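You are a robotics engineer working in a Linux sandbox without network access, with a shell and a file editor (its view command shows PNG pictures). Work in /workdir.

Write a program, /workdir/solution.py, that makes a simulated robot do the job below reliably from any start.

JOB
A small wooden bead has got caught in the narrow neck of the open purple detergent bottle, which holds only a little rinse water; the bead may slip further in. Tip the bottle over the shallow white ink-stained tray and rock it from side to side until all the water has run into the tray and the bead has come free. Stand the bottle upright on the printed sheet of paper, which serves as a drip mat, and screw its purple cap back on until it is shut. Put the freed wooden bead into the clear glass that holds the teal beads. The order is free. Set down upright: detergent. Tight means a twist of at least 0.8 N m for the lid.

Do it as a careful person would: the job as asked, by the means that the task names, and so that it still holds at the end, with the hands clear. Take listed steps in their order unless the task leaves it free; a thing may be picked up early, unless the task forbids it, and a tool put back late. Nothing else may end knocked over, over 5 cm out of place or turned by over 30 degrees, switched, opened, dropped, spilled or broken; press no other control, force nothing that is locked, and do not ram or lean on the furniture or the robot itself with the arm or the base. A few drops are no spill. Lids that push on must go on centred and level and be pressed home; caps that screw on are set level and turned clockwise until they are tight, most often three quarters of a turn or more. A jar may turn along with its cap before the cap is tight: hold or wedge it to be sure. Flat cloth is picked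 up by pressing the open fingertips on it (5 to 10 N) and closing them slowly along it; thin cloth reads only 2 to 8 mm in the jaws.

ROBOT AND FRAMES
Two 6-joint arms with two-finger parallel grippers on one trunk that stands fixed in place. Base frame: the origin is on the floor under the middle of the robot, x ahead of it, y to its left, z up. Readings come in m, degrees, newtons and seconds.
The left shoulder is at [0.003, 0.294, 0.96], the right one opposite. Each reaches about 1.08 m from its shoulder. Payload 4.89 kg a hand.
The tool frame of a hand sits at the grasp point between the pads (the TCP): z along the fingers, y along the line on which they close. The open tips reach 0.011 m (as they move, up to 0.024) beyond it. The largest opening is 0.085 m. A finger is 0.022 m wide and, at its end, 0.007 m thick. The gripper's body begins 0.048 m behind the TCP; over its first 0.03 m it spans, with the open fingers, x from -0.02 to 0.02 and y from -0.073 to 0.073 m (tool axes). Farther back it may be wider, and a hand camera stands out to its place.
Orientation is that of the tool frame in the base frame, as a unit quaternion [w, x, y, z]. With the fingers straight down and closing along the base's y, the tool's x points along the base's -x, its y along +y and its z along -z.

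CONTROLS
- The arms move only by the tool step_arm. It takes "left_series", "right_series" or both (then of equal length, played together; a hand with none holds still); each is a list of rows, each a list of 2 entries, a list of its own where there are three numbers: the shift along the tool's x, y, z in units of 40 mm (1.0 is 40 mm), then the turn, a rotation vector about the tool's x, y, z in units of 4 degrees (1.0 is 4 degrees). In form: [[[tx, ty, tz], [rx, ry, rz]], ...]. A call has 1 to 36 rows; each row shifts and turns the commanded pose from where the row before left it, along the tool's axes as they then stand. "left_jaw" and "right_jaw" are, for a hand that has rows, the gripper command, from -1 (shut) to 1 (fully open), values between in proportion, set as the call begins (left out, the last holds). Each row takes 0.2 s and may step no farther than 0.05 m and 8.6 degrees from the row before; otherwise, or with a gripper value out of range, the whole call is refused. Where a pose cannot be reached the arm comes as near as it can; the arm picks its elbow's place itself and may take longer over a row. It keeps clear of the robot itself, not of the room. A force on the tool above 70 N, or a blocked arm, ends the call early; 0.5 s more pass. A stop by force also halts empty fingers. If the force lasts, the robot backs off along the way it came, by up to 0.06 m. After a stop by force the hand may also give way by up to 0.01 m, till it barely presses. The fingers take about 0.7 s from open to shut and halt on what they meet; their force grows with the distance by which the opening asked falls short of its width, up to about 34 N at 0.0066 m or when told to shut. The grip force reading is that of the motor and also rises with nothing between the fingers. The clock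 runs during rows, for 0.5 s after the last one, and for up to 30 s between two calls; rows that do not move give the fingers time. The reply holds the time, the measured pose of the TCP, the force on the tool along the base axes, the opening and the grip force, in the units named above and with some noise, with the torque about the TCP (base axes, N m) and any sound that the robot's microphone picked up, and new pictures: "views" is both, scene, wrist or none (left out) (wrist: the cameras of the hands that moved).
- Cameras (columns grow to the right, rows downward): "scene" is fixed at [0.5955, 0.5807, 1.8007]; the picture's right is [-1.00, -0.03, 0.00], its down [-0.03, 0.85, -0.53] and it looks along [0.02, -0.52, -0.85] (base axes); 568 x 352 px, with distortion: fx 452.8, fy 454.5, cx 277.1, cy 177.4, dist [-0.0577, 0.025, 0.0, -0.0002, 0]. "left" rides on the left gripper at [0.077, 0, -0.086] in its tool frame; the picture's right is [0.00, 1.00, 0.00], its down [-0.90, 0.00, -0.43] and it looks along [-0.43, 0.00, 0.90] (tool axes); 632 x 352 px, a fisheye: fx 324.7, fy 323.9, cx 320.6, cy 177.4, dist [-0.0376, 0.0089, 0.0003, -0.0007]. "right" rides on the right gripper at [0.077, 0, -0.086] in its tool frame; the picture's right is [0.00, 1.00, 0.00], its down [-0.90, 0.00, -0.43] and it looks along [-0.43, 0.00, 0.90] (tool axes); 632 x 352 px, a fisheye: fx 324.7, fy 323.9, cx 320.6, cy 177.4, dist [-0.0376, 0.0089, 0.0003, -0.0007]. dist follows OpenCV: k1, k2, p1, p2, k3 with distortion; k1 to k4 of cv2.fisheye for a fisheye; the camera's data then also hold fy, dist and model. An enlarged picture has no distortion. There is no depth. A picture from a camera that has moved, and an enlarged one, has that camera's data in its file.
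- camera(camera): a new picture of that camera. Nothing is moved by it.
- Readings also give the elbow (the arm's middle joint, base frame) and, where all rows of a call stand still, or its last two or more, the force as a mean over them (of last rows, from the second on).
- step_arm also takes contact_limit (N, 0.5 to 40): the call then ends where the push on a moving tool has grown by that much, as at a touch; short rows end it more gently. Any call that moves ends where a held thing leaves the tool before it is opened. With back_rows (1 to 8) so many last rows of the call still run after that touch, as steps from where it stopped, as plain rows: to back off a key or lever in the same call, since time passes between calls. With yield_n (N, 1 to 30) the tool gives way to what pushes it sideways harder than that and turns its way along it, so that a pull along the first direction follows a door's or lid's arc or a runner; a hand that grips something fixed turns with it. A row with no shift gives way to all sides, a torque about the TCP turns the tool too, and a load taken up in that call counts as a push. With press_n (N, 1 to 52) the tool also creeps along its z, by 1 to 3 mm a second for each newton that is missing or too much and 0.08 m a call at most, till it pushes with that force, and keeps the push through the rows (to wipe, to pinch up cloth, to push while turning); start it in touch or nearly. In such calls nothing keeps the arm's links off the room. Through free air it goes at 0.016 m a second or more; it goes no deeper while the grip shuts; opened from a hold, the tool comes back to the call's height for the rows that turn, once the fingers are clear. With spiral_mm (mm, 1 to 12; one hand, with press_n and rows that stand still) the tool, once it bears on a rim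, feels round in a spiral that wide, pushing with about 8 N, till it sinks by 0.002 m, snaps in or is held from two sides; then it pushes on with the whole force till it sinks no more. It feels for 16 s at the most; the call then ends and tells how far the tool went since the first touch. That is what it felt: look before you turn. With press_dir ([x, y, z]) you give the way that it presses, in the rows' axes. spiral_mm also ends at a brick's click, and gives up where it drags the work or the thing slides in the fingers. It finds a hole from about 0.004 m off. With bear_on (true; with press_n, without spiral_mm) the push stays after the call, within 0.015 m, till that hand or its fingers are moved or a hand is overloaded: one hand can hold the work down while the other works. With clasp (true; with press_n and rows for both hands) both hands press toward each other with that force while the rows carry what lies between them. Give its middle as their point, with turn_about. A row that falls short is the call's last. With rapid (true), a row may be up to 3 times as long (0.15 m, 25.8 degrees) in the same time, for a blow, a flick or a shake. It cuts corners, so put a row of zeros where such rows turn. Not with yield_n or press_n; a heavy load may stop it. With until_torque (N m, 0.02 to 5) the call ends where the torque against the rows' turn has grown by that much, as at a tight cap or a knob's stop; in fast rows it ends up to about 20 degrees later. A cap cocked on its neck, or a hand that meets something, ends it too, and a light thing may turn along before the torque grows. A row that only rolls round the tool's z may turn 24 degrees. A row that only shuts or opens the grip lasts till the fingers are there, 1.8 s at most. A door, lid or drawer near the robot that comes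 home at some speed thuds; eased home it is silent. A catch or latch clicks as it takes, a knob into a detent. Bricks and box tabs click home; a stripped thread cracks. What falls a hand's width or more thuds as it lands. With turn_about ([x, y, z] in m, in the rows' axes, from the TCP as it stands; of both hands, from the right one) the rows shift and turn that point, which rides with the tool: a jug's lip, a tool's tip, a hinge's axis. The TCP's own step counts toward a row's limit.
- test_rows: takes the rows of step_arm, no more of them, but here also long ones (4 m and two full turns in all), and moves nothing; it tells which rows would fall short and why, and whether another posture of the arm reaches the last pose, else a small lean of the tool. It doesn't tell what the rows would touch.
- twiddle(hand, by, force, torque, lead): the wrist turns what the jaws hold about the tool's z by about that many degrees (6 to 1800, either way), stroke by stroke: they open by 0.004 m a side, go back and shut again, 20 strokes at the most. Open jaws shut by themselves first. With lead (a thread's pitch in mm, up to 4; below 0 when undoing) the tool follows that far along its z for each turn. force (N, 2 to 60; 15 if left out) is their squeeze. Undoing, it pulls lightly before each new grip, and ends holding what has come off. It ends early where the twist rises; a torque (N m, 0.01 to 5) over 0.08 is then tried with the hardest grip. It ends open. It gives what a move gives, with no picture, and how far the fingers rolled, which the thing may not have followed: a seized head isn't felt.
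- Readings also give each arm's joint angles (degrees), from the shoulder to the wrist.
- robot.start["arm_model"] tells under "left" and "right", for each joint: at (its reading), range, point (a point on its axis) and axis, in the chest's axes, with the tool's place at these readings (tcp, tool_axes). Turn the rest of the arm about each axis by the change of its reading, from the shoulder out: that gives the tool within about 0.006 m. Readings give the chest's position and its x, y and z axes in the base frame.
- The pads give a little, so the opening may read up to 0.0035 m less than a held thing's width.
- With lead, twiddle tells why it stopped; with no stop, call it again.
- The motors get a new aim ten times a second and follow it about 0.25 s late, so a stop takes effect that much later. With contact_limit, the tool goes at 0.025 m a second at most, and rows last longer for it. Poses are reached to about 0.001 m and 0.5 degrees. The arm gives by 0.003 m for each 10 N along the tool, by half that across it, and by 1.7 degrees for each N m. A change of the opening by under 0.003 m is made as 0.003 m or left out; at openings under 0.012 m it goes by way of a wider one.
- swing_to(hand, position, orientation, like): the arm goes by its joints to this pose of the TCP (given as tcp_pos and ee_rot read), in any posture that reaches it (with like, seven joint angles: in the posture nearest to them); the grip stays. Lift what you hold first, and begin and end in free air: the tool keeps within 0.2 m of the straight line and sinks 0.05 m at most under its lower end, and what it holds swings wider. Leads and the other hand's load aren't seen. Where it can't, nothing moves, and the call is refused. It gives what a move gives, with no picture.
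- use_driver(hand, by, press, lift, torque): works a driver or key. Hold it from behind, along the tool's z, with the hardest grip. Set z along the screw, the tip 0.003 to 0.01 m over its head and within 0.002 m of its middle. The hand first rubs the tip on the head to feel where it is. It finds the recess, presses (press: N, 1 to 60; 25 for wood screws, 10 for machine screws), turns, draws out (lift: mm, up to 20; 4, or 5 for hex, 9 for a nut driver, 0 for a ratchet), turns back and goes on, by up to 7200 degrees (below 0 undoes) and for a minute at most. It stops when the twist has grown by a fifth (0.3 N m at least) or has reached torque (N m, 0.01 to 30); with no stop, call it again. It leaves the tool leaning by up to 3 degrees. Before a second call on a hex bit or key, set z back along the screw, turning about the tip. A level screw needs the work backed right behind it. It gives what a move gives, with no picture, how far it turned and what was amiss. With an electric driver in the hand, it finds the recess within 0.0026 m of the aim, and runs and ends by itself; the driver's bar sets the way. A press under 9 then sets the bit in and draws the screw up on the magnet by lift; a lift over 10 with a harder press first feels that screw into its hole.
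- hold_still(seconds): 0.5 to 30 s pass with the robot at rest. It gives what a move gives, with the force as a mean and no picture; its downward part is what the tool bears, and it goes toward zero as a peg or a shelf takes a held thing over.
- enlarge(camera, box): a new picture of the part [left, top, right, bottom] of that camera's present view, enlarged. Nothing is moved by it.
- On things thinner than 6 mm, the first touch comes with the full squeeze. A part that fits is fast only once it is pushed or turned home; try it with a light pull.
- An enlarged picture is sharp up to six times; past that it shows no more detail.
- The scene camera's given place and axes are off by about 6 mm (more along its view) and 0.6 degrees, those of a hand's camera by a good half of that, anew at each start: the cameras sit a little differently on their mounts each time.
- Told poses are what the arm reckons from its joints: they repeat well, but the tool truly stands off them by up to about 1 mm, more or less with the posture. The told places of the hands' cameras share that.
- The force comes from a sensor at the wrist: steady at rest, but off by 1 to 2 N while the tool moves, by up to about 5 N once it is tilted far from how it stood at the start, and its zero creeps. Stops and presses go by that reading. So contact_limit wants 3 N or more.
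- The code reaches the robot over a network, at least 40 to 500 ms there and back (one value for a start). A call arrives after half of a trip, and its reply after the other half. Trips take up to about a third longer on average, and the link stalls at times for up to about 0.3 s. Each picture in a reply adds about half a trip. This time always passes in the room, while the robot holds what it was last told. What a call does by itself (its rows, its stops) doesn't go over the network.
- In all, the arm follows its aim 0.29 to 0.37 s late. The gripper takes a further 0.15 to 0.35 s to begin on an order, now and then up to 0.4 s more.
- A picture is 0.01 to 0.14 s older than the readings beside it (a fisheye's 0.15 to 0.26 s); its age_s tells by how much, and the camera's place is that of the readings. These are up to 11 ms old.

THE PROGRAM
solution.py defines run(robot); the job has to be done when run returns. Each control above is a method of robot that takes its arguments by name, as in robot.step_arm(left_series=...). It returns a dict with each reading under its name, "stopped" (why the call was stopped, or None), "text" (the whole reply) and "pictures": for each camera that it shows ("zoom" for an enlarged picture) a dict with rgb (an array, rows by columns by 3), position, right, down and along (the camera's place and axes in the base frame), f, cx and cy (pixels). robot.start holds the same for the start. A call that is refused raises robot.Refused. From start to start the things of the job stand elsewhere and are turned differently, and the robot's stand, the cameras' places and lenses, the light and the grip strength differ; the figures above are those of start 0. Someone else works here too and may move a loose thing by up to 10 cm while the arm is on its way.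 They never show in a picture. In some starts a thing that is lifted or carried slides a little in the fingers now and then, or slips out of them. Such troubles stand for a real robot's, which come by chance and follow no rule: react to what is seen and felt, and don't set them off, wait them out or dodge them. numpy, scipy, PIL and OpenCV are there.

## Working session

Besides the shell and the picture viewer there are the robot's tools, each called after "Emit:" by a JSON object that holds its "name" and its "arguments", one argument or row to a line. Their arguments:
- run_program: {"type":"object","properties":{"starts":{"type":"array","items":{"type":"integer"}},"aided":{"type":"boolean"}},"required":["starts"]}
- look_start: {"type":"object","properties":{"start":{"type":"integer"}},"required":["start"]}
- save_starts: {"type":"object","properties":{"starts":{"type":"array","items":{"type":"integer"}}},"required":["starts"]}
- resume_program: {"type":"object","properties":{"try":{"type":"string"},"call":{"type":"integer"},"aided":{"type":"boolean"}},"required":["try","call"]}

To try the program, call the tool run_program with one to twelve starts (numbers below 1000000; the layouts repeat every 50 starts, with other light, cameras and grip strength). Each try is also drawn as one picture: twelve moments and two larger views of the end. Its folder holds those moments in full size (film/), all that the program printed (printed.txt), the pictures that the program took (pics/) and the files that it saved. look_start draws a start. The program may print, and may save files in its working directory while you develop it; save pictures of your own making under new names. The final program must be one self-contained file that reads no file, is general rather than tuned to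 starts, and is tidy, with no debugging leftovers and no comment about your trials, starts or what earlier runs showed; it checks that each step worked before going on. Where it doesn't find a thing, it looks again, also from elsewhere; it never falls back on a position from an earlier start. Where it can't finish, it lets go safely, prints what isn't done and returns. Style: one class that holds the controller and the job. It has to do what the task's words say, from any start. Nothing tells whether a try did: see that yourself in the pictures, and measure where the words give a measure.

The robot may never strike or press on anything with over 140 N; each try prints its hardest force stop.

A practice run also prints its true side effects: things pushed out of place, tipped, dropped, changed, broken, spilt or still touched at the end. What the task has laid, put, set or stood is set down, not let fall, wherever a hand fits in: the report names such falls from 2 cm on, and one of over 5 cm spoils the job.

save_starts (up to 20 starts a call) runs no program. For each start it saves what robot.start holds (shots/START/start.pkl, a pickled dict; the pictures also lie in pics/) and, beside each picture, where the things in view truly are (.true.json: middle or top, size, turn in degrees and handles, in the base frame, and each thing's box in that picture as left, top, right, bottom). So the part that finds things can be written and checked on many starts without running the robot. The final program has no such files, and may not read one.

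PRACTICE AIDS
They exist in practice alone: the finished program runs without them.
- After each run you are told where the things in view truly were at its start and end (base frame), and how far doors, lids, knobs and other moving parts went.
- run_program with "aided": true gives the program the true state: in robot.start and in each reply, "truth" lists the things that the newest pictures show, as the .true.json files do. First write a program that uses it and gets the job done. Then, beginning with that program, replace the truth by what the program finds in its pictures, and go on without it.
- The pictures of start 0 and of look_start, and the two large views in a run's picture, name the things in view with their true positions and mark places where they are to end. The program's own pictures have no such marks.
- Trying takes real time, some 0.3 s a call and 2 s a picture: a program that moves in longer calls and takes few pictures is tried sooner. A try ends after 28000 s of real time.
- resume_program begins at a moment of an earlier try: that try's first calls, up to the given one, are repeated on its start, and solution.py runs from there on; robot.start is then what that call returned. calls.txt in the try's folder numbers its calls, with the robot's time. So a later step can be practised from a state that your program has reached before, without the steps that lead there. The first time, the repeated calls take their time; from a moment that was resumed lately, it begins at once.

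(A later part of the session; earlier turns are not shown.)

```bash
cd /workdir; cat src/a_geometry.py src/b_vision.py
```

```text
"""Empty the detergent bottle into the tray, cap it, stand it on the paper, and put the bead into the glass.

The right hand holds the bottle by its handle. The left hand turns the bottle by its neck where the handle
faces away, screws the cap on and moves the bead. Poses are 4 x 4 matrices; lengths are m, angles degrees.
"""
import contextlib
import itertools

import cv2
import numpy as np
from scipy import ndimage, optimize
from scipy.spatial.transform import Rotation

# ---------------------------------------------------------------- sizes of the things

DESK_Z = 0.74
RIM_Z, RIM_R, SPOUT_Z = 0.25, 0.025, 0.283      # the bottle's rim, and the height at which its neck ends
HANDLE_X, HANDLE_Z, HANDLE_WIDTH = 0.07, 0.157, 0.024
NECK_WIDTH = 0.052
CAP_R, CAP_H, CAP_GRIP_Z, CAP_SHUT_Z = 0.029, 0.04, 0.026, 0.247
TRAY_HALF, TRAY_CORNER, TRAY_H, TRAY_FLOOR = (0.07, 0.05), 0.02, 0.016, 0.004
GLASS_R, GLASS_H, GLASS_FILL = 0.04, 0.092, 0.018
PAPER_HALF = (0.14, 0.108)
BEAD_R = 0.009
OPEN = 0.085

# Blocks with rounded upright edges in each thing's own frame: x0, x1, y0, y1, z0, z1, corner radius.
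# The desk's frame lies at its front left corner, x along the front edge; the bottle's x points to its handle.
BLOCKS = {
    'desk': [(0, 1.6, 0, 0.8, -0.1, 0, 0)],
    'furniture': [(0.395, 1.25, 0.397, 0.8, 0, 0.14, 0),        # monitor riser
                  (0.58, 1.25, 0.435, 0.8, 0, 0.16, 0),         # monitor foot
                  (0.305, 1.4, 0.513, 0.8, 0, 1.0, 0),          # monitor
                  (0.08, 0.295, 0.455, 0.8, 0, 0.1, 0),         # box
                  (1.08, 1.6, 0.2, 0.8, 0, 0.8, 0),             # lamp
                  (0.7, 1.6, -1.3, -0.5, -0.7, 0.25, 0),        # chair
                  (-1.4, -0.05, 0.165, 0.8, -0.1, 0.03, 0),     # side table
                  (-1.2, -0.52, 0.22, 0.58, 0, 0.36, 0),        # sewing machine
                  (-1.4, 1.6, 0.78, 0.9, 0, 1.5, 0)],           # wall
    'robot': [(-0.16, 0.16, -0.58, 0.58, 0, 0.8, 0), (-0.14, -0.05, -0.04, 0.04, 0.8, 2.0, 0)],
    'bottle': [(-0.083, 0.083, -0.046, 0.046, 0, 0.115, 0.03), (-0.083, 0.03, -0.046, 0.046, 0, 0.225, 0.03),
               (0, 0.08, -0.013, 0.013, 0, 0.22, 0.01), (-0.03, 0.03, -0.03, 0.03, 0, 0.292, 0.03)],
    'cap': [(-CAP_R, CAP_R, -CAP_R, CAP_R, 0, CAP_H, CAP_R)],
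    'tray': [(-TRAY_HALF[0], TRAY_HALF[0], -TRAY_HALF[1], TRAY_HALF[1], 0, TRAY_H, 0.012)],
    'glass': [(-GLASS_R, GLASS_R, -GLASS_R, GLASS_R, 0, GLASS_H, GLASS_R)],
}

# ---------------------------------------------------------------- poses


def shifted(x=0.0, y=0.0, z=0.0):
    offset = np.stack(np.broadcast_arrays(x, y, z), -1)
    pose = np.tile(np.eye(4), offset.shape[:-1] + (1, 1))
    pose[..., :3, 3] = offset
    return pose


def turned(axis, degrees):
    angle = np.radians(degrees)
    i, j = {'x': (1, 2), 'y': (2, 0), 'z': (0, 1)}[axis]
    pose = np.tile(np.eye(4), np.shape(angle) + (1, 1))
    pose[..., i, i] = pose[..., j, j] = np.cos(angle)
    pose[..., j, i], pose[..., i, j] = np.sin(angle), -np.sin(angle)
    return pose


def standing(x, y, yaw=0.0, lift=0.0):
    """Pose of a thing that stands on the desk, or hangs upright above it."""
    return shifted(x, y, DESK_Z + lift) @ turned('z', yaw)


def pointing(heading, pitch):
    """Tool orientation: the fingers point along heading, pitched down, with the camera above or beyond them."""
    return turned('z', heading) @ turned('y', np.add(pitch, 90)) @ turned('z', 180)


def apply(pose, points):
    return np.asarray(points, float) @ np.swapaxes(pose[..., :3, :3], -1, -2) + pose[..., None, :3, 3]


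def place(pose):
    return pose[..., :3, 3]


def yaw_of(pose):
    return np.degrees(np.arctan2(pose[..., 1, 0], pose[..., 0, 0]))


def upright(pose):
    return pose[..., 2, 2] > 0.7


def wrapped(degrees):
    return (degrees + 180) % 360 - 180


def unit(vector):
    return vector / np.linalg.norm(vector, axis=-1, keepdims=True)


def grid(*axes):
    """All combinations of the given values, as one flat array for each axis."""
    return [values.ravel() for values in np.meshgrid(*axes, indexing='ij')]


def between(first, last, share):
    """Poses on the straight way from first to last."""
    share = np.asarray(share)[..., None]
    turn = Rotation.from_matrix(first[:3, :3].T @ last[..., :3, :3]).as_rotvec()
    poses = shifted(*(place(first) + share * (place(last) - place(first))).T)
    poses[..., :3, :3] = first[:3, :3] @ Rotation.from_rotvec(share * turn).as_matrix()
    return poses


def turn_between(first, last):
    return np.degrees(Rotation.from_matrix(first[:3, :3].T @ last[..., :3, :3]).magnitude())


def steps_of(path):
    """Shift (m) and rotation vector (degrees) from each pose to the next, in the axes of the former."""
    steps = np.linalg.inv(path[:-1]) @ path[1:]
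    return place(steps), Rotation.from_matrix(steps[:, :3, :3]).as_rotvec(degrees=True)


def oval(x0, x1, half_y, z, power=2.0, count=24):
    """Points on a level superellipse."""
    angle = np.linspace(0, 2 * np.pi, count, endpoint=False)
    x, y = (np.sign(wave) * np.abs(wave) ** (2 / power) for wave in (np.cos(angle), np.sin(angle)))
    return np.stack([(x0 + x1) / 2 + x * (x1 - x0) / 2, y * half_y, np.full(count, z)], 1)


def circle(radius, z, count=24):
    return oval(-radius, radius, radius, z, count=count)


def beside(blocks, points):
    """Signed level distance from each point to each block."""
    x0, x1, y0, y1, _, _, corner = np.transpose(blocks)
    x = np.abs(points[..., 0, None] - (x0 + x1) / 2) - (x1 - x0) / 2 + corner
    y = np.abs(points[..., 1, None] - (y0 + y1) / 2) - (y1 - y0) / 2 + corner
    return np.hypot(np.maximum(x, 0), np.maximum(y, 0)) + np.minimum(np.maximum(x, y), 0) - corner


def distance_to(blocks, points):
    """Signed distance from each point to the nearest of some blocks."""
    z0, z1 = np.transpose(blocks)[4:6]
    side, z = beside(blocks, points), np.abs(points[..., 2, None] - (z0 + z1) / 2) - (z1 - z0) / 2
    return (np.hypot(np.maximum(side, 0), np.maximum(z, 0)) + np.minimum(np.maximum(side, z), 0)).min(-1)


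def lift_over(blocks, centres, radii):
    """How far each ball has to rise to lie on top of the blocks below it."""
    square = radii[..., None] ** 2 - np.maximum(beside(blocks, centres), 0) ** 2
    lift = np.transpose(blocks)[5] + np.sqrt(np.maximum(square, 0)) - centres[..., 2, None]
    return np.where(square > 0, lift, -np.inf).max(-1)


# Points on the skin of the things that are carried.
SKINS = {
    'bottle': np.concatenate(
        [oval(-0.083, 0.083, 0.046, z, 3.5, 16) for z in (0, 0.05, 0.1)]
        + [oval(-0.083, 0.03, 0.046, z, 3.5, 12) for z in (0.145, 0.19)]
        + [circle(0.035, 0.224, 8), circle(0.028, 0.255, 8), circle(0.028, SPOUT_Z, 12), [(0.078, 0, 0.21)]]),
    'cap': np.concatenate([circle(CAP_R, z, 8) for z in (0, CAP_H)]),
    'bead': np.zeros((1, 3)),
}

# ---------------------------------------------------------------- the arms (the left mirrors the right)

OTHER = {'left': 'right', 'right': 'left'}
MIRROR = {'left': np.diag([1.0, -1, 1, 1]), 'right': np.eye(4)}
SHOULDER = np.array([0.06, -0.42, 0.96])
UPPER_ARM, FOREARM, WRIST_SIDE, WRIST_OUT, TOOL_LENGTH = 0.425, 0.392, 0.134, 0.1, 0.242
JOINT_LOW = np.array([-168, -93, 9, -65, -160, -174.5])
JOINT_HIGH = np.array([168, 110, 163, 272, 160, 174.5])
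WRIST_SIGN = {'left': 1, 'right': -1}       # the right wrist works folded up, which keeps it off the desk
CAMERA = np.array([[0, -0.9026, -0.4305, 0.077], [1, 0, 0, 0], [0, -0.4305, 0.9026, -0.086], [0, 0, 0, 1]])

# Balls (x, y, z, radius) that cover the links, in the frames of the upper arm, forearm, wrist and tool.
LINK_BALLS = [np.array(balls) for balls in (
    [(0, 0, 0, 0.08)] + [(0, 0.138, z, 0.072) for z in np.linspace(0, UPPER_ARM, 6)],
    [(0, 0.03, 0, 0.07)] + [(0, 0.007, z, 0.052) for z in np.linspace(0.07, FOREARM, 6)],
    [(0, -0.15, 0, 0.052), (0, -0.07, 0, 0.047), (-0.018, 0, 0, 0.052), (0.04, 0, 0, 0.047)],
    [(0, 0, -0.26, 0.052), (0, 0, -0.21, 0.048), (0, 0, -0.165, 0.046), (0, 0, -0.12, 0.044),
     (0.075, -0.016, -0.095, 0.028), (0.075, 0.016, -0.095, 0.028), (-0.04, 0, -0.09, 0.028)])]
LONG_LINKS, BEFORE_HAND, BEFORE_FINGERS = 14, 20, 25        # counts of balls from the shoulder on


def link_frames(hand, joints):
    """Frames of the upper arm, forearm, wrist and tool."""
    q = np.moveaxis(joints, -1, 0)
    upper = shifted(*SHOULDER) @ turned('z', q[0]) @ turned('y', q[1])
    fore = upper @ shifted(z=UPPER_ARM) @ turned('y', q[2])
    wrist = fore @ shifted(0, WRIST_SIDE, FOREARM) @ turned('y', -q[3])
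    tool = wrist @ shifted(WRIST_OUT) @ turned('x', -q[4] - 90) @ turned('z', q[5] + 180) @ shifted(z=TOOL_LENGTH)
    return [MIRROR[hand] @ frame for frame in (upper, fore, wrist, tool @ MIRROR[hand])]


def joints_for(hand, pose):
    """Joint angles that put the tool at pose; NaN where it is out of reach."""
    pose = MIRROR[hand] @ pose @ MIRROR[hand]
    tool_x, tool_z = pose[..., :3, 0], pose[..., :3, 2]
    wrist = place(pose) - TOOL_LENGTH * tool_z - SHOULDER
    with np.errstate(invalid='ignore', divide='ignore'):
        q1 = np.arctan2(wrist[..., 1], wrist[..., 0]) - np.arcsin(WRIST_SIDE / np.hypot(wrist[..., 0], wrist[..., 1]))
        ahead = np.stack([np.cos(q1), np.sin(q1), 0 * q1], -1)
        aside = np.cross([0, 0, 1], ahead)
        q5 = WRIST_SIGN[hand] * np.arccos(np.clip((tool_z * aside).sum(-1), -1, 1))
        out = np.cross(tool_z, aside) / np.sin(q5)[..., None]
        joint = wrist - WRIST_OUT * out
        reach, height = (joint * ahead).sum(-1), joint[..., 2]
        q3 = np.arccos((reach ** 2 + height ** 2 - UPPER_ARM ** 2 - FOREARM ** 2) / (2 * UPPER_ARM * FOREARM))
        q2 = np.arctan2(reach, height) - np.arctan2(FOREARM * np.sin(q3), UPPER_ARM + FOREARM * np.cos(q3))
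        q4 = (q2 + q3 - np.arctan2(-out[..., 2], (out * ahead).sum(-1)) + 1.3) % (2 * np.pi) - 1.3
        q6 = np.arctan2(-(np.cross(out, tool_x) * tool_z).sum(-1), -(out * tool_x).sum(-1))
    return np.degrees(np.stack([q1, q2, q3, q4, q5, q6], -1))


def slack(joints):
    """By how much the joints stay within their ranges and away from a stretched wrist."""
    return np.minimum(np.minimum(joints - JOINT_LOW, JOINT_HIGH - joints).min(-1), np.abs(joints[..., 4]) - 15)


def allowed(joints, spare=4):
    return slack(joints) > spare


def finger_balls(opening):
    side = [(0, opening / 2 + 0.003, 0.006, 0.013), (0, opening / 2 + 0.012, -0.022, 0.018),
            (0, 0.042 + 0.12 * opening, -0.055, 0.024)]
    return np.concatenate([side, np.multiply(side, (1, -1, 1, 1)), [(0, 0, -0.08, 0.038)]])


def arm_balls(hand, joints, opening):
    """Centres and radii of the balls that cover an arm, from the shoulder to the fingers."""
    frames = link_frames(hand, joints)
    groups = list(zip(frames, LINK_BALLS)) + [(frames[3], finger_balls(opening))]
    return (np.concatenate([apply(frame, balls[:, :3]) for frame, balls in groups], -2),
            np.concatenate([balls[:, 3] for _, balls in groups]))


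def gaps(centres, radii, other_centres, other_radii):
    """For each ball, the gap to the nearest of the other balls."""
    square = ((centres ** 2).sum(-1)[..., None] + (other_centres ** 2).sum(-1)[..., None, :]
              - 2 * centres @ np.swapaxes(other_centres, -1, -2))
    return (np.sqrt(np.maximum(square, 0)) - other_radii).min(-1) - radii


# ---------------------------------------------------------------- pictures


def lens(picture, angle):
    """How far from the middle of a fisheye picture a ray shows, in focal lengths."""
    return angle * np.polyval([*picture['dist'][::-1], 1], angle ** 2)


def rays_through(picture, rows, columns):
    x, y = (columns - picture['cx']) / picture['f'], (rows - picture['cy']) / picture['fy']
    aside, angles = np.hypot(x, y) + 1e-9, np.linspace(0, 1.6, 400)
    angle = np.interp(aside, lens(picture, angles), angles)
    return np.stack([x * np.sin(angle) / aside, y * np.sin(angle) / aside, np.cos(angle)], -1) @ picture['axes']


def pixels_of(picture, points):
    """Rows and columns at which points show."""
    x, y, z = np.moveaxis((points - picture['position']) @ picture['axes'].T, -1, 0)
    aside = np.hypot(x, y) + 1e-9
    scale = lens(picture, np.minimum(np.arctan2(aside, z), 1.6)) / aside
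    return [picture['cy'] + picture['fy'] * y * scale, picture['cx'] + picture['f'] * x * scale]


def tone_at(picture, tone, points):
    """One of a picture's tones where the points show in it; NaN outside the picture."""
    return ndimage.map_coordinates(picture[tone], pixels_of(picture, points), order=1, cval=np.nan)


def prepared(picture):
    """Adds to a picture its tones (logarithms of colour ratios) and the rays along the outline of what is purple."""
    picture = dict(picture, axes=np.array([picture[key] for key in ('right', 'down', 'along')]))
    smooth = cv2.GaussianBlur(picture['rgb'].astype(np.float32), (0, 0), 0.8)
    red, green, blue = np.moveaxis(np.log(smooth + 6), -1, 0)
    light, warm, pink = np.log(smooth.mean(-1) + 6), red - blue, (red + blue) / 2 - green
    purple = (pink > 0.25) & (blue - green > 0.4) & (blue > 3.4)
    purple = ndimage.binary_opening(purple | ndimage.binary_fill_holes(purple) & (light < 3.6))
    other = ((light > 4.3) & (pink < 0.12)) | ((warm > 0.4) & (red > 3.8))
    unclear = ndimage.binary_dilation(purple | (light < 3.9), iterations=2)
    outline = np.nonzero(ndimage.binary_dilation(purple) & ~ndimage.binary_erosion(purple, border_value=1))
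    unclipped = np.where(smooth.max(-1) < 252, light, 0)
    tan = np.maximum(warm, np.percentile(warm[unclipped >= np.percentile(unclipped, 85)], 30) + 0.12)
    ink = cv2.GaussianBlur(cv2.morphologyEx(light, cv2.MORPH_BLACKHAT, np.ones((7, 7), np.uint8)), (0, 0), 2)
    ink[ndimage.binary_dilation(ink > 0.075, iterations=6)] = np.nan       # print is fainter than the edges of things
    warm, rosy, ink = np.where(unclear, np.nan, [warm, red - green, ink])
    return dict(picture, light=light, red=red, teal=green - red, tan=tan, warm=warm, rosy=rosy, ink=ink,
                purple=purple.astype(np.float32) - other, rough=ndimage.gaussian_gradient_magnitude(light, 0.7),
                rays=rays_through(picture, *outline), sharp=ndimage.binary_dilation(other, iterations=3)[outline])


# ---------------------------------------------------------------- things told by the contrast along their edges

LEVERS = {'desk': 0.6, 'paper': 0.12, 'tray': 0.06}      # a turn of 1 radian moves their edges about so far


def rim_of(half, corner, z, count):
    """Points round a rounded rectangle, and the outward direction at each."""
    toward = oval(-half[0], half[0], half[1], 0, 2.0, count)
    toward /= np.abs(toward[:, :2] / half).max(1, keepdims=True)
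    core = np.clip(toward, [corner - half[0], corner - half[1], 0], [half[0] - corner, half[1] - corner, 0])
    outward = unit(toward - core)
    return core + corner * outward + (0, 0, z), outward


def contrasts(name, gap):
    """Pairs of points on a thing: (tone, full contrast, points that have more of it, points that have less)."""
    if name == 'fingers':
        corners = np.array([(-0.011, 0, -0.024), (-0.011, 0, 0.0105), (0.011, 0, 0.0105), (0.011, 0.0065, 0.0105),
                            (0.011, 0.0065, 0.003)]) + (0, OPEN / 2, 0)
        edge = np.concatenate([np.linspace(a, b, 8)[1:-1] for a, b in zip(corners, corners[1:])])
        outward = gap / 3 * np.repeat([(-0.7, -0.7, 0), (0, -0.8, 0.6), (0.5, 0, 0.8), (0.4, 0.9, 0)], 6, 0)
        return [('red', 0.8, (edge + outward) * side, (edge - outward) * side) for side in ((1, 1, 1), (1, -1, 1))]
    if name == 'cap top':       # in the axes of the tool that holds it: a bright ring round a smooth middle
        ring, foot = circle(0.025, 0.001, 32), np.roll(circle(CAP_R, CAP_H, 36), 5, 0)[:11]
        return [('light', 0.1, ring, circle(0.028, 0.001, 32)), ('light', 0.1, ring, circle(0.0225, 0.001, 32)),
                ('rough', 0.02, circle(0.023, 0.002, 32), circle(0.02, 0.002, 32)),
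                *[('rough', 0.02, foot, foot - (0, 0, up)) for up in (0.005, 0.007)]]
    if name == 'desk':
        edge = np.array([(x, 0, 0) for x in np.linspace(0.05, 0.9, 24)] + [(0, y, 0) for y in np.linspace(0.05, 0.5, 24)])
        inward = np.repeat([(0, gap, 0), (gap, 0, 0)], 24, 0)
        return [('light', 0.5, edge + inward, edge - inward)]
    if name == 'tray':
        edge, outward = rim_of(TRAY_HALF, TRAY_CORNER, TRAY_H, 28)
        pairs = [('warm', 0.06, edge - (0.001 + gap) * outward, edge + gap * outward)]
        rim = edge - 0.002 * outward
        return pairs + [('light', 0.1, rim, rim + side * outward) for side in (-0.004, 0.004) if gap < 0.005]
    if name == 'paper':
        edge, outward = rim_of(PAPER_HALF, 0.005, 0, 48)
        text, blank = rim_of((0.054, 0.08), 0.005, 0, 24)
        lines = np.transpose(grid(np.linspace(0.02, 0.09, 4), np.linspace(-0.055, 0.07, 6), [0]))
        text += (0.055, 0.008, 0)
        return [('rosy', 0.02, edge - (gap + 0.003) * outward, edge + (gap + 0.003) * outward),
                ('ink', 0.012, text - (gap + 0.006) * blank, text + (gap + 0.008) * blank),
                ('ink', 0.012, lines, lines - (0.125, 0, 0))]
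    if name == 'glass':
        rim = circle(GLASS_R - 0.001, GLASS_H)
        return [('teal', 0.2, circle(0.019, 0.014), circle(0.036 + gap, 0.014)),
                *[('light', 0.2, circle(GLASS_R - 0.001 + side, GLASS_H), rim) for side in (-0.005, 0.005)]]
    inner, outer = circle(max(BEAD_R - 0.0005 - gap, 0.002), 0, 16), circle(BEAD_R + 0.0005 + gap, 0, 16)
    return [('tan', 0.2, inner, outer), ('warm', 0.3, inner, outer)]


def contrast_scores(name, pictures, poses, gap):
    """For each picture and pose, from -1 to 1, how well the thing's contrasts show."""
    scores = [[np.nan_to_num(np.tanh((tone_at(picture, tone, apply(poses, more))
                                      - tone_at(picture, tone, apply(poses, less))) / full)).mean(-1)
               for picture in pictures] for tone, full, more, less in contrasts(name, gap)]
    return np.min(scores, 0) if name == 'fingers' else np.mean(scores, 0)


def match(name, pictures, poses, step):
    """The pose at which a thing's contrasts show best, and its score; the search starts from poses a step apart."""
    thirds = np.array([-1, 0, 1]) / 3
    x, y, z, yaw = grid(thirds, thirds, thirds if name in ('fingers', 'cap top') else [0],
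                        np.degrees(thirds / LEVERS[name]) if name in LEVERS else [0])
    while True:
        scores = contrast_scores(name, pictures, poses, max(step, 0.0015)).sum(0)
        poses = poses[np.argsort(-scores)[:int(step * 20000)]]
        if step < 0.001:
            return poses[0], contrast_scores(name, pictures, poses[0], 0.003).max()
        poses = (poses[:, None] @ shifted(x * step, y * step, z * step) @ turned('z', yaw * step)).reshape(-1, 4, 4)
        step /= 3


# ---------------------------------------------------------------- purple things, told by their outline

# Level sections of the bottle (z, x0, x1, half width, power of the superellipse), and its handle's middle line.
BOTTLE_SECTIONS = np.array([(0, -0.08, 0.081, 0.045, 2.8), (0.191, -0.08, 0.081, 0.045, 3),
                            (0.207, -0.063, 0.05, 0.039, 2.7), (0.212, -0.053, 0.033, 0.036, 2.7),
                            (0.226, -0.0335, 0.0335, 0.0345, 2.5), (0.237, -0.026, 0.026, 0.0265, 2)])
HANDLE_LINE = np.array([(0.0675, 0, 0.105), (0.0665, 0, 0.192), (0.0585, 0, 0.2035), (0.03, 0, 0.213)])
HEIGHTS = {'bottle': RIM_Z, 'cap': CAP_H, 'capped': CAP_SHUT_Z + CAP_H}
INSIDES = {'bottle': np.concatenate([oval(-0.075, 0.015, 0.038, z, count=6) for z in (0.11, 0.15, 0.19)] + [
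    [(x, 0, z) for x in (-0.075, 0.075) for z in (0.004, 0.05, 0.1)], HANDLE_LINE, circle(0.025, 0.225, 4)]),
    'cap': np.concatenate([circle(CAP_R - 0.006, z, 8) for z in (0.006, CAP_H - 0.006)])}
INSIDES['capped'] = np.concatenate([INSIDES['bottle'], INSIDES['cap'][::4] + (0, 0, CAP_SHUT_Z)])
# The ways in which they lie when they have fallen, with their middles over the origin.
LYING = {'bottle': np.array([shifted(z=half) @ turned(axis, side) @ shifted(z=-RIM_Z / 2)
                             for axis, half in (('x', 0.046), ('y', 0.083)) for side in (90, -90)]),
         'cap': shifted(z=[CAP_R]) @ turned('x', 90) @ shifted(z=-CAP_H / 2)}
CAP_FLIP = shifted(z=CAP_H) @ turned('y', 180)      # the cap's outline is the same either way up
# How far a fit may shift a thing along, and turn it about, x, y and z: of the room, or of the tool that holds it.
ON_DESK = {'bottle': (0.05, 0.05, 0, 0, 0, 30), 'cap': (0.05, 0.05, 0, 0, 0, 0)}
FALLEN = {'bottle': (0.05, 0.05, 0.012, 8, 8, 30), 'cap': (0.05, 0.05, 0.002, 2, 2, 30)}
IN_HAND = (0.008, 0.001, 0.008, 8, 8, 4)


def middle_of(name, pose):
    return place(pose @ shifted(z=HEIGHTS.get(name, 0) / 2))


def depth(name, points):
    """About how far points lie outside the visible skin of the bottle, the cap or both; negative inside."""
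    if name == 'capped':
        return np.minimum(depth('bottle', points), depth('cap', points - (0, 0, CAP_SHUT_Z)))
    x, y, z = np.moveaxis(points, -1, 0)
    ends = np.maximum(-z, z - HEIGHTS[name])
    if name == 'cap':
        side = np.hypot(x, y) - CAP_R
        return np.maximum(np.maximum(side, ends), 0.707 * (side + z - CAP_H + 0.004))
    x0, x1, half, power = (np.interp(z, BOTTLE_SECTIONS[:, 0], column) for column in BOTTLE_SECTIONS.T[1:])
    off = x - (x0 + x1) / 2
    side = np.hypot(off, y) * (1 - (np.abs(2 * off / (x1 - x0)) ** power + np.abs(y / half) ** power + 1e-12) ** (-1 / power))
    notch = np.minimum(x - 0.0225, np.minimum(z - 0.1115, 0.21 - z))
    result = np.maximum(np.maximum(side, ends), notch)
    for start, way in zip(HANDLE_LINE, np.diff(HANDLE_LINE, axis=0)):
        share = np.clip((points - start) @ way / (way @ way), 0, 1)
        result = np.minimum(result, np.linalg.norm(points - start - share[..., None] * way, axis=-1) - 0.011)
    return result


def passing(name, pose, eyes, rays):
    """In a thing's frame: where each ray comes nearest to it or goes deepest, and where it first meets it."""
    eyes, rays = apply(np.linalg.inv(pose), eyes), rays @ pose[:3, :3]
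    each = np.arange(len(rays))
    middle = eyes + rays * (((0, 0, HEIGHTS[name] / 2) - eyes) * rays).sum(1, keepdims=True)
    points = middle[:, None] + rays[:, None] * np.linspace(-1, 1, 41)[:, None] * (HEIGHTS[name] / 2 + 0.025)
    depths = depth(name, points)
    first = points[each, (depths <= np.maximum(depths.min(1, keepdims=True), 0)).argmax(1)]
    points = points[each, depths.argmin(1), None] + rays[:, None] * np.linspace(-0.005, 0.005, 11)[:, None]
    return points[each, depth(name, points).argmin(1)], first


def outline_near(name, pose, pictures, others, reach, count):
    """Eyes, rays and sharpness of the purple outline within reach of a thing, without that of the other things."""
    parts = []
    for picture in pictures:
        rays, sharp = picture['rays'], picture['sharp']
        eyes = np.broadcast_to(picture['position'], rays.shape)
        ahead = rays @ (middle_of(name, pose) - picture['position']) > 0
        keep = ahead & (depth(name, passing(name, pose, eyes, rays)[0]) < reach)
        for other, other_pose in others.items():
            keep &= depth(other, passing(other, other_pose, eyes, rays)[0]) > 0.005
        chosen = np.flatnonzero(keep)[::keep.sum() // count | 1]
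        parts.append((eyes[chosen], rays[chosen], sharp[chosen]))
    return [np.concatenate(part) for part in zip(*parts)]


def misses(name, pose, outline):
    """Where and by how much the rays of an outline pass a thing (below 0: go through it), and which of them count.

    A ray that borders on something dark, on the label or on the mouth only has to hit the thing; the others graze it.
    """
    eyes, rays, sharp = outline
    points, first = passing(name, pose, eyes, rays)
    mouth = (np.hypot(*first.T[:2]) < 0.0235) & (first[:, 2] > 0.24)
    label = (np.abs(first - (0, 0, 0.046)) < (0.072, 1, 0.042)).all(1) & (name != 'cap')
    miss = depth(name, points)
    return points, miss, (sharp & ~mouth & ~label) | (miss > 0)


def fit_outline(name, pose, tool, outline, widths=(0.016, 0.008, 0.004, 0.002)):
    """Moves a thing on the desk, or in the tool, till it fits an outline; tells its pose and the share that agrees."""
    pivot = np.linalg.inv(pose) @ (standing(*middle_of(name, pose)[:2]) if tool is None else tool)
    kind = 'cap' if name == 'cap' else 'bottle'
    freedom = IN_HAND if tool is not None else (ON_DESK if upright(pose) else FALLEN)[kind]
    freedom, moved = np.concatenate([freedom[:3], np.radians(freedom[3:])]) + 1e-6, np.zeros(6)
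    for width in np.repeat(widths, 3):
        points, miss, counts = misses(name, pose, outline)
        slope = depth(name, points[:, None] + 0.002 * np.eye(3)) - depth(name, points[:, None] - 0.002 * np.eye(3))
        along = outline[1] @ pose[:3, :3]
        normal = unit(slope - along * (slope * along).sum(1, keepdims=True) + 1e-9) @ pivot[:3, :3]
        change = np.concatenate([normal, np.cross(apply(np.linalg.inv(pivot), points), normal)], 1)
        weighted = change.T * counts / (1 + (miss / width) ** 2) ** 2 / (4 * width) ** 2
        step = np.linalg.solve(weighted @ change + np.diag(freedom ** -2), weighted @ miss - moved / freedom ** 2)
        move = shifted(*step[:3])
        move[:3, :3] = Rotation.from_rotvec(step[3:]).as_matrix()
        pose, moved = pose @ pivot @ move @ np.linalg.inv(pivot), moved + step
    grazes = np.abs(miss) < 0.003
    return pose, grazes.sum() / max((counts | grazes).sum(), 0.6 * len(miss), 30)


def likeliest(name, pictures, guesses):
    """The few among many guesses at the bottle's pose whose silhouettes cover the most purple and the least else."""
    covers = np.zeros(len(guesses))
    for picture in pictures:
        tone = picture['purple'][::4, ::4] - 0.1
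        rows, columns = pixels_of(picture, apply(guesses, SKINS['bottle'] * (1, 1, HEIGHTS[name] / SPOUT_Z)))
        for index, corners in enumerate((np.stack([columns, rows], -1) / 4).round().astype(np.int32)):
            silhouette = cv2.fillConvexPoly(np.zeros(tone.shape, np.uint8), cv2.convexHull(corners), 1)
            covers[index] += (tone * silhouette).sum()
    return guesses[np.argsort(-covers)[:6]]


def purple_scores(name, pictures, poses, others):
    """For each picture and pose, from -1 to 1, how purple the thing's place is; 0 where another explains it."""
    scores = np.array([np.nan_to_num(tone_at(picture, 'purple', apply(poses, INSIDES[name]))).mean(-1)
                       for picture in pictures])
    for picture, row in zip(pictures, scores):
        for other, other_pose in others.items():
            rays = unit(middle_of(name, poses[row > 0]) - picture['position'])
            eyes = np.broadcast_to(picture['position'], rays.shape)
            row[row > 0] *= depth(other, passing(other, other_pose, eyes, rays)[0]) > 0.005
    return scores


def fit_purple(name, pictures, guesses, others, tool=None):
    """The pose of the bottle or the cap that fits best, starting from some guesses, and its score."""
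    outline = outline_near(name, guesses[0], pictures, others, 0.04 if tool is None and upright(np.array(guesses)).all() else 0.15, 200)
    pose, _ = max((fit_outline(name, guess, tool, outline) for guess in guesses), key=lambda fit: fit[1])
    outline = outline_near(name, pose, pictures, others, 0.025 if tool is None else 0.15, 400)
    return fit_outline(name, pose, tool, outline, (0.004, 0.002))


def shading(pictures, pose):
    """The share of the cap that shows as it should: dark where one looks into its opening, and light elsewhere."""
    points, agrees = np.concatenate([INSIDES['cap'], circle(0.008, CAP_H / 2, 8)]), []
    for picture in pictures:
        eye = apply(np.linalg.inv(pose), [picture['position']])[0]
        entry = points + (eye - points) * points[:, 2:] / (points[:, 2:] - eye[2])
        into = (eye[2] < 0) & (np.linalg.norm(entry, axis=1) < CAP_R - 0.003)
        dark = tone_at(picture, 'light', apply(pose, points)) < np.percentile(picture['light'], 80) - 1.3
        agrees.append(into == dark)
    return np.mean(agrees)


def fit_fallen_cap(pictures, guesses, others, before):
    """Like fit_purple, for a cap that may lie any way round; in doubt it still points as before."""
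    fits = [fit_purple('cap', pictures, guesses[upright(guesses) == stands], others) for stands in (True, False)]
    fits += [(pose @ CAP_FLIP, score) for pose, score in fits]
    return max(fits, key=lambda fit: fit[1] + shading(pictures, fit[0]) + 0.08 * fit[0][:3, 2] @ before[:3, 2])
```

```bash
cd /workdir; cat src/c_control.py
```

```text
# ---------------------------------------------------------------- the controller and the job

STILL = [[0, 0, 0], [0, 0, 0]]
STANDOFF = 0.09
CARRY_LIFT, FALLEN_LIFT = 0.02, 0.08
PAPER_LIFT = 0.08       # so that a bottle that sags in the fingers does not drag the paper along
BEAD_OPENING = 0.03
FINGERTIPS = np.transpose(grid((-0.011, 0.011), (-0.0215, 0.0215), [0.0228]))       # their corners, opened for the bead
HANDLE_GRIP = shifted(HANDLE_X, 0, HANDLE_Z) @ pointing(180, 5)     # the tool in the bottle's frame
SLIDES = np.array([turned('y', pitch) @ shifted(along) @ turned('x', twist)       # of a thing, in the tool's axes
                   for pitch in range(-36, 37, 12) for along in np.arange(-3, 4) * 0.015 for twist in range(-45, 46, 15)])
SURVEY = {'left': shifted(0.44, 0.12, 1.25) @ pointing(45, 52),
          'right': shifted(0.55, -0.35, 1.17) @ pointing(28, 28)}
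PARK = {'left': shifted(0.42, 0.36, 1.15) @ pointing(180, 90), 'right': SURVEY['right']}
CAP_GRIPS = shifted(z=CAP_GRIP_Z) @ pointing(np.arange(0, 360, 15), 90)
CAP_SLANTS = np.array([shifted(z=CAP_H / 2) @ pointing(heading, pitch) @ turned('z', roll) @ shifted(z=-0.008)
                       for heading in range(270, 630, 30) for pitch in (35, 55, 0, -35, -55) for roll in (0, 180)])
CAP_HOVER = SPOUT_Z + 0.034
ABOVE_NECK = shifted(z=CAP_HOVER + CAP_GRIP_Z) @ pointing(0, 90)
WOUND_BACK, TIGHT = 165, 1.0        # the last joint's angle at which screwing begins, and the twist (N m) that ends it
FAR = shifted(z=10)
BEAD_ROLL, POUR_ROLL, ROCK_SWING = 112, 167, 8
ROLLS = np.linspace(0, POUR_ROLL, 31)

# For each thing: the step of the search over the desk, the turns that are tried, and the score that shows it is there.
SEARCHES = {'bottle': (0.02, np.arange(0, 360, 45), 0.42), 'cap': (0.01, [0], 0.5),
            'tray': (0.01, np.arange(0, 180, 10), 0.38), 'paper': (0.018, np.arange(0, 360, 9), 0.55),
            'glass': (0.006, [0], 0.5), 'bead': (0.005, [0], 0.55)}
NEARBY, ANYWHERE = 0.13, 1.3


class Job:
    def __init__(self, robot):
        self.robot = robot
        self.now = robot.start
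        self.at = {'robot': np.eye(4)}                  # where the things that stand were last seen
        self.held = {'left': None, 'right': None}       # name of the held thing, and the tool's pose in its frame
        self.mounts = dict.fromkeys(OTHER, (0.5, place(CAMERA) @ CAMERA[:3, :3]))       # score, offset from the TCP
        self.fallen = set()                             # things that may have ceased to stand upright
        self.emptied = self.capped = False
        self.random = np.random.default_rng(0)

    # ------------------------------------------------------------ readings and moves

    def call(self, control, **arguments):
        try:
            reply = getattr(self.robot, control)(**arguments)
        except self.robot.Refused as refusal:
            raise RuntimeError(f'{control} was refused ({refusal})') from refusal
        if 'left_tcp_pos' in reply:
            self.now = reply
        return reply

    def tool(self, hand):
        pose = shifted(*self.now[hand + '_tcp_pos'])
        pose[:3, :3] = Rotation.from_quat(np.roll(self.now[hand + '_ee_rot'], -1)).as_matrix()
        return pose

    def joints(self, hand):
        return np.delete(self.now[hand + '_joint angles'], 2)

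    def opening(self, hand):
        return self.now[hand + '_grip_width']

    def holds(self, hand):
        return self.opening(hand) > 0.01

    def held_pose(self, hand):
        return self.tool(hand) @ np.linalg.inv(self.held[hand][1])

    def pose_of(self, name):
        """Where a thing is, be it held or standing; None if that is not known."""
        for hand, held in self.held.items():
            if held and held[0] == name:
                return self.held_pose(hand)
        if name == 'cap' and self.capped:
            return self.pose_of('bottle') @ shifted(z=CAP_SHUT_Z)
        return self.at.get(name)

    def play(self, hand, rows, **options):
        """Runs rows; tells why they were stopped, or None."""
        stopped = self.call('step_arm', **{hand + '_series': rows}, **options)['stopped']
        if 'left the tool' in (stopped or ''):
            self.call('hold_still', seconds=1.5)        # the fingers take that long to shut on nothing
        return stopped

    def set_jaws(self, hand, opening):
        self.play(hand, [STILL] * 5, **{hand + '_jaw': 2 * opening / OPEN - 1})

    def follow(self, hand, path, pace=1.0, **options):
        """Runs along a path of tool poses, easing in and out; tells why it was stopped, or None."""
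        path = np.concatenate([[self.tool(hand)], path])
        shifts, turns = steps_of(path)
        effort = np.maximum(np.linalg.norm(shifts, axis=1) / 0.04, np.linalg.norm(turns, axis=1) / 7.5) / pace
        done = np.concatenate([[0], np.cumsum(effort + 1e-9)])
        calls = int(np.ceil(1.5 * done[-1] / 34))
        time = np.linspace(0, 1, max(2, int(np.ceil(1.5 * done[-1] / calls))) + 1)[1:]
        for part in range(calls):
            index = np.interp((part + time ** 2 * (3 - 2 * time)) / calls * done[-1], done, np.arange(len(done)))
            whole = np.minimum(index.astype(int), len(path) - 2)
            aims = [between(path[i], path[i + 1], share) for i, share in zip(whole, index - whole)]
            shifts, turns = steps_of(np.array([self.tool(hand), *aims]))
            rows = [[(shift / 0.04).tolist(), (turn / 4).tolist()] for shift, turn in zip(shifts, turns)]
            stopped = self.play(hand, rows + [STILL], **options)
            if stopped:
                return stopped
            if np.linalg.norm(place(self.tool(hand)) - place(aims[-1])) > 0.012:
                return 'fell short'
        return None

    def move(self, hand, path, pace=1.0, **options):
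        stopped = self.follow(hand, path, pace, **options)
        if stopped:
            raise RuntimeError(f'the {hand} arm was stopped ({stopped})')

    def touch_down(self, hand, depth, force=4.0):
        """Lowers the hand slowly by depth at most; tells whether it met something."""
        rows = [[(self.tool(hand)[2, :3] * -0.002 / 0.04).tolist(), [0, 0, 0]]] * min(36, int(np.ceil(depth / 0.002)))
        return bool(self.play(hand, rows, contact_limit=force))

    # ------------------------------------------------------------ planning

    def over_desk(self, points):
        """How far points lie within the desk's front and left edges."""
        return apply(np.linalg.inv(self.at['desk']), points)[..., :2].min(-1)

    def room_around(self, hand, centres, radii, ignore=(), things=None, other=None):
        """Gap from each ball to the things, and to the other arm in the postures given (else as it stands)."""
        room = np.ones(centres.shape[:-1])
        for name, pose in {**self.at, **(things or {})}.items():
            if name in BLOCKS and name not in ignore:
                room = np.minimum(room, distance_to(BLOCKS[name], apply(np.linalg.inv(pose), centres)) - radii)
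        other = self.joints(OTHER[hand])[None] if other is None else other
        if len(other):
            held = self.held[OTHER[hand]]
            far, far_radii = self.body(OTHER[hand], other, OPEN, held if held and held[0] not in ignore else None)
            room = np.minimum(room, gaps(centres, radii, far.reshape(-1, 3), np.tile(far_radii, len(other))))
        return room

    @staticmethod
    def body(hand, joints, opening, held):
        centres, radii = arm_balls(hand, joints, opening)
        if held:
            skin = apply(link_frames(hand, joints)[3] @ np.linalg.inv(held[1]), SKINS[held[0]])
            centres, radii = np.concatenate([centres, skin], -2), np.concatenate([radii, np.zeros(skin.shape[-2])])
        return centres, radii

    def room(self, hand, poses, touch=(), opening=None, held=None, spare=4, sag=0.0, **world):
        """The clearance of an arm at each tool pose, -1 out of reach.

        The fingers may meet the things in touch, and what they hold is taken to hang lower by sag.
        """
        joints = joints_for(hand, poses)
        able = allowed(joints, spare)
        result = np.full(able.shape, -1.0)
        if able.any():
            held = self.held[hand] if held is None else held
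            centres, radii = self.body(hand, joints[able], self.opening(hand) if opening is None else opening, held)
            rooms = [0.015 + gaps(centres[:, BEFORE_HAND:], radii[BEFORE_HAND:], centres[:, :LONG_LINKS], radii[:LONG_LINKS])]
            own, load = held[:1] if held else (), BEFORE_FINGERS + len(finger_balls(0))
            centres[:, load:, 2] = np.maximum(centres[:, load:, 2] - sag, DESK_Z)
            for part, ignore in ((slice(BEFORE_FINGERS), own), (slice(BEFORE_FINGERS, load), (*own, *touch)),
                                 (slice(load, None), (*own, *touch, 'desk'))):
                rooms.append(self.room_around(hand, centres[:, part], radii[part], ignore, **world))
            result[able] = np.concatenate(rooms, 1).min(1)
        return result

    def room_along(self, hand, path, spare, **terms):
        joints = joints_for(hand, path)
        if not allowed(joints, spare).all() or np.abs(np.diff(joints, axis=0)).max() > 30:
            return np.full(len(path), -1.0)
        return self.room(hand, path, spare=spare, **terms)

    def route(self, hand, start, goal, poses_of, bend, margin=0.03, tries=150, **terms):
        """A clear path between two states: the straight one, else the shortest of some curved ones, else None."""
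        ends = poses_of(np.array([start, goal]))
        spare = min(0, slack(joints_for(hand, ends[0])) - 1)
        first, last = self.room(hand, ends, spare=spare, **terms) - 0.003
        t = np.linspace(0, 1, 48)[:, None]
        needed = np.minimum(margin, np.minimum(first + 0.2 * t ** 2, last + 0.2 * (1 - t) ** 2))[:, 0]
        found = []
        for count in range(tries if first > -1 and last > 0 else 0):
            early, late = (bend() * min(1.0, count / 40) for _ in range(2))
            path = poses_of(start + t * (goal - start) + 3 * t * (1 - t) * ((1 - t) * early + t * late))
            if (self.room_along(hand, path, spare, **terms) >= needed).all():
                found.append(path)
                if count == 0 or len(found) == 4:
                    break
        return min(found, key=lambda path: np.linalg.norm(steps_of(path)[0], axis=1).sum()
                   + bool(self.held[hand]) * 5 * max(0, 0.08 - self.over_desk(place(path)).min()), default=None)

    def free_route(self, hand, goal):
        return self.route(hand, self.joints(hand), joints_for(hand, goal), lambda joints: link_frames(hand, joints)[3],
                          lambda: self.random.normal((0, -25, 0, 0, 0, 0), (20, 20, 25, 25, 20, 30)), tries=300)

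    def carry_route(self, hand, held, start, goal, **terms):
        """A low path that takes a held thing from one pose to another, if possible with room for it to slide."""
        def poses_of(states):
            x, y, z, yaw, share = states.T
            poses = between(start, goal, share)
            poses[:, :3, :3] = turned('z', yaw)[:, :3, :3] @ poses[:, :3, :3]
            return shifted(x, y, z) @ poses @ held[1]

        def bend():
            return self.random.uniform((-0.2, -0.2, 0, -40, 0), (0.15, 0.2, rise, 40, 0))

        for margin, sag, rise in ((0.04, 0.06, 0), (0.03, 0.06, 0.15), (0.02, 0.06, 0.3), (0.02, 0.035, 0.3), (0.02, 0, 0.3)):
            margin = margin if upright(start) else 0.04
            path = self.route(hand, np.zeros(5), np.eye(5)[4], poses_of, bend, margin, 80, held=held, sag=sag, **terms)
            if path is not None:
                return path
        return None

    def go_to_any(self, hand, poses, cost=0.0):
        """Goes through free air to the cheapest of the poses that has a clear way; tells which."""
        travel = np.abs(joints_for(hand, poses) - self.joints(hand)) @ (1, 1, 1, 0.6, 0.6, 0.3)
        for index in np.argsort(cost + travel / 100)[:8]:
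            path = self.free_route(hand, poses[index])
            if path is not None:
                self.move(hand, path, 0.6 if self.held[hand] else 1.0)
                return index
        raise RuntimeError(f'the {hand} arm has no clear way')

    def park(self, hand):
        self.go_to_any(hand, PARK[hand][None])

    def approach_room(self, hand, grips, name, opening=OPEN, standoff=STANDOFF, **world):
        """Clearance for coming straight at each grip."""
        stations = [grips @ shifted(z=-standoff * share) for share in (0, 0.5, 1)]
        room = np.min([self.room(hand, poses, (name, 'desk'), opening, (), **world) for poses in stations], 0)
        return np.where(np.abs(joints_for(hand, stations[0]) - joints_for(hand, stations[2])).max(-1) < 60, room, -1)

    def bottle_spots(self):
        """Poses in which the bottle stands free on the desk with its handle in the right hand's reach."""
        along, depth, yaw = grid(np.arange(0.16, 1.0, 0.04), np.arange(0.08, 0.34, 0.04), np.arange(150, 290, 15))
        spots = standing(*place(self.at['desk'] @ shifted(along, depth)).T[:2], yaw)
        spots = spots[allowed(joints_for('right', spots @ HANDLE_GRIP))]
        skin = apply(spots, SKINS['bottle'])
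        room = np.min([self.over_desk(skin).min(1), self.room_around('right', skin, 0, ('bottle', 'desk'), other=()).min(1),
                       self.approach_room('right', spots @ HANDLE_GRIP, 'bottle', other=(), things={'bottle': FAR})], 0)
        return spots[room > 0.025], room[room > 0.025]

    def cap_spots(self):
        """Free places for the cap in the left hand's reach; those with room round them, and near to it, come first."""
        spots = self.at['desk'] @ shifted(*grid(np.arange(0.08, 0.7, 0.04), np.arange(0.08, 0.34, 0.04)))
        room = self.room_around('left', place(spots)[:, None], CAP_R, ('cap', 'desk'), other=())[:, 0]
        cost = np.linalg.norm(place(spots) - place(self.pose_of('cap')), axis=1) - 5 * np.minimum(room, 0.1)
        fit = (room > 0.02) & (joints_for('left', spots @ CAP_GRIPS[0] @ shifted(z=-STANDOFF))[:, 2] > 30)
        return spots[fit][np.argsort(cost[fit])]

    # ------------------------------------------------------------ looking

    def look(self, *hands):
        """New pictures from the hands' cameras, whose places are checked against the open fingers that they show."""
        pictures = []
        for hand in hands:
            picture = prepared(self.call('camera', camera=hand)['pictures'][hand])
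            if self.opening(hand) > OPEN - 0.001:
                guesses = self.tool(hand) @ shifted(*grid(*[np.linspace(-0.009, 0.009, 7)] * 3))
                fingers, score = match('fingers', [picture], guesses, 0.003)
                if score > self.mounts[hand][0]:
                    self.mounts[hand] = score, picture['axes'] @ (picture['position'] - place(fingers))
            pictures.append(dict(picture, position=place(self.tool(hand)) + self.mounts[hand][1] @ picture['axes']))
        return pictures

    def purple_shapes(self, name):
        """The shape in which the bottle or the cap shows, and the pose of the other one if that shows apart."""
        other = 'cap' if name == 'bottle' else 'bottle'
        if name == 'bottle' and self.capped:
            return 'capped', {}
        return name, {} if self.pose_of(other) is None else {other: self.pose_of(other)}

    def inside(self, name, poses):
        """Whether poses lie over the inside of the tray or the glass."""
        return beside(BLOCKS[name], place(np.linalg.inv(self.at[name]) @ poses))[..., 0] < 0

    def sighting(self, name, pictures, reach):
        """The pose on the desk, within reach of a thing's last place, at which it shows best; and its score."""
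        step, turns, _ = SEARCHES[name]
        offsets = step * np.arange(-np.ceil(reach / step), np.ceil(reach / step) + 1)
        x, y, _ = middle_of(name, self.at.get(name, self.at['desk']))
        poses = standing(*grid(x + offsets, y + offsets))
        on_desk = place(np.linalg.inv(self.at['desk']) @ poses)[:, :2]
        poses = poses[((on_desk > 0.03) & (on_desk < (1.15, 0.45))).all(1) | (name == 'bead' and self.inside('tray', poses))]
        if not len(poses):
            return None, 0
        if name == 'bead':
            poses[:, 2, 3] += BEAD_R + TRAY_FLOOR * self.inside('tray', poses) + GLASS_FILL * self.inside('glass', poses)
        turns = turned('z', turns)
        if name in self.fallen:
            turns = np.concatenate([turns, *(turned('z', yaw) @ LYING[name] for yaw in range(0, 360, 30))])
        poses = poses @ turns[:, None]
        if name not in HEIGHTS:
            fits = [match(name, pictures, poses.reshape(-1, 4, 4), step)]
            if name in LEVERS and name in self.at:
                fits.append(match(name, pictures, self.at[name][None], step))
            return max(fits, key=lambda fit: fit[1])
        shape, others = self.purple_shapes(name)
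        scores = np.array([purple_scores(shape, pictures, alike, others).sum(0) for alike in poses])
        guesses = poses[np.arange(len(turns)), scores.argmax(1)][np.argsort(-scores.max(1))][:32]
        if name == 'bottle' and name in self.at:
            guesses = [*guesses, self.at[name]]
        if scores.max() < 0.3:
            return None, 0
        if name == 'cap' and name in self.fallen:
            return fit_fallen_cap(pictures, guesses, others, self.at.get(name, np.eye(4)))
        return fit_purple(shape, pictures, guesses, others)

    def locate(self, name, pictures, reach=NEARBY):
        """Notes where a thing stands; tells whether the pictures show it."""
        pose, score = self.sighting(name, pictures, reach)
        if score > SEARCHES[name][2]:
            self.at[name] = pose
        return score > SEARCHES[name][2]

    def has_moved(self, name, pictures, in_view=1.0):
        """Whether a thing, of which a share is in view, clearly shows at another place than before, which is noted."""
        pose, score = self.sighting(name, pictures, NEARBY)
        moved = (score > in_view * SEARCHES[name][2] and np.linalg.norm(place(pose) - place(self.at[name])) > 0.015
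                 and (name in HEIGHTS or score > self.sighting(name, pictures, 0.001)[1] + 0.1)
                 and (name != 'paper' or turn_between(self.at[name], pose) < 90))       # half hidden, it fits turned round
        if moved:
            self.at[name] = pose
        return moved

    def look_round(self, pictures):
        """Keeps up with the small things on the desk, which the arms have to go round."""
        for name in ('tray', 'glass', 'cap'):
            if name in self.at:
                self.has_moved(name, pictures)

    def check_grip(self, hand, pictures, stands=False):
        """Notes how the bottle lies in the fingers now; tells whether the pictures show that."""
        pose, tool, (shape, others) = self.held_pose(hand), self.tool(hand), self.purple_shapes('bottle')
        enough = 0.5
        if stands:
            pose, score = fit_purple(shape, pictures, [standing(*place(pose)[:2], yaw_of(pose))], others)
        else:
            pose, score = fit_purple(shape, pictures, [pose], others, tool)
        if score < enough:
            x, z = grid((-0.015, 0, 0.015), (-0.015, 0, 0.015))
            near = tool @ shifted(x, 0, z) @ np.linalg.inv(tool) @ pose
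            far = likeliest(shape, pictures, tool @ SLIDES @ np.linalg.inv(self.held[hand][1]))
            slid = fit_purple(shape, pictures, [*far, *near], others, tool)
            (pose, score), enough = slid if slid[1] > score + 0.1 else (pose, score), 0.25
        if score > enough:
            self.held[hand] = 'bottle', np.linalg.inv(pose) @ tool
        return score > enough

    def check_cap(self, picture):
        """Notes where the cap lies in the left fingers now, if the picture shows that."""
        pose, tool = self.held_pose('left'), self.tool('left')
        guesses = tool @ shifted(*grid(np.arange(-0.018, 0.019, 0.002), (-0.001, 0.001), np.arange(-0.03, 0.017, 0.002)))
        top, score = match('cap top', [picture], guesses, 0.002)
        if score > 0.4:
            pose[:3, 3] += place(top) - place(pose @ shifted(z=CAP_H))
            self.held['left'] = 'cap', np.linalg.inv(pose) @ tool

    def view(self, name, target, distance, pitch, other=None, then=None, away=False):
        """Puts the left camera where it sees target, clear of the right arm's postures; with away, somewhere new."""
        heading, steep, roll, far = grid(np.arange(0, 360, 30), (45, 60, 75, 88), (0, 90, 180, 270), (1.0, 1.25, 1.55))
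        eyes = shifted(*target) @ pointing(heading, steep) @ shifted(z=-distance * far) @ turned('z', roll)
        poses = eyes @ turned('x', -10) @ np.linalg.inv(CAMERA)
        sight = target + (place(eyes) - target)[:, None] * np.linspace(0.15, 1, 9)[:, None]
        free = self.room_around('left', sight, 0, (name, 'desk'), other=other if then is None else then).min(1)
        cost = 100 * np.maximum(0.07 - free, 0) + np.abs(steep - pitch) / 15 + 4 * (far - 1)
        if away:
            near = np.linalg.norm(place(eyes) - place(self.tool('left') @ CAMERA), axis=1) < 0.4 * distance
            cost += 10 * near + self.random.uniform(0, 2, len(cost))
        clear = np.minimum(self.room('left', poses), self.room('left', poses, other=other)) > 0.045
        if not clear.any():
            raise RuntimeError(f'no view of the {name}')
        self.go_to_any('left', poses[clear], cost[clear])

    def search(self, name, distance, pitch, **postures):
        """Gets a good view of a thing with the left camera, trying other sides and the whole desk if need be."""
        misses = 0 if name in self.at else 2
        for _ in range(10):
            if misses < 2:
                target, far = middle_of(name, self.at[name]), distance
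            else:
                target, far = place(self.at['desk'] @ shifted(0.8 - 0.3 * ((misses - 2) % 3), 0.2)), max(distance, 0.45)
            self.view(name, target, far, pitch, away=misses > 0, **postures)
            pictures = self.look('left')
            if not self.locate(name, pictures, ANYWHERE if misses else NEARBY):
                misses += 1
            elif misses > 1 or np.linalg.norm((middle_of(name, self.at[name]) - target)[:2]) > 0.08:
                misses = 0
            else:
                return pictures
        self.fallen |= {name} & set(LYING)
        raise RuntimeError(f'the {name} is nowhere to be seen')
```

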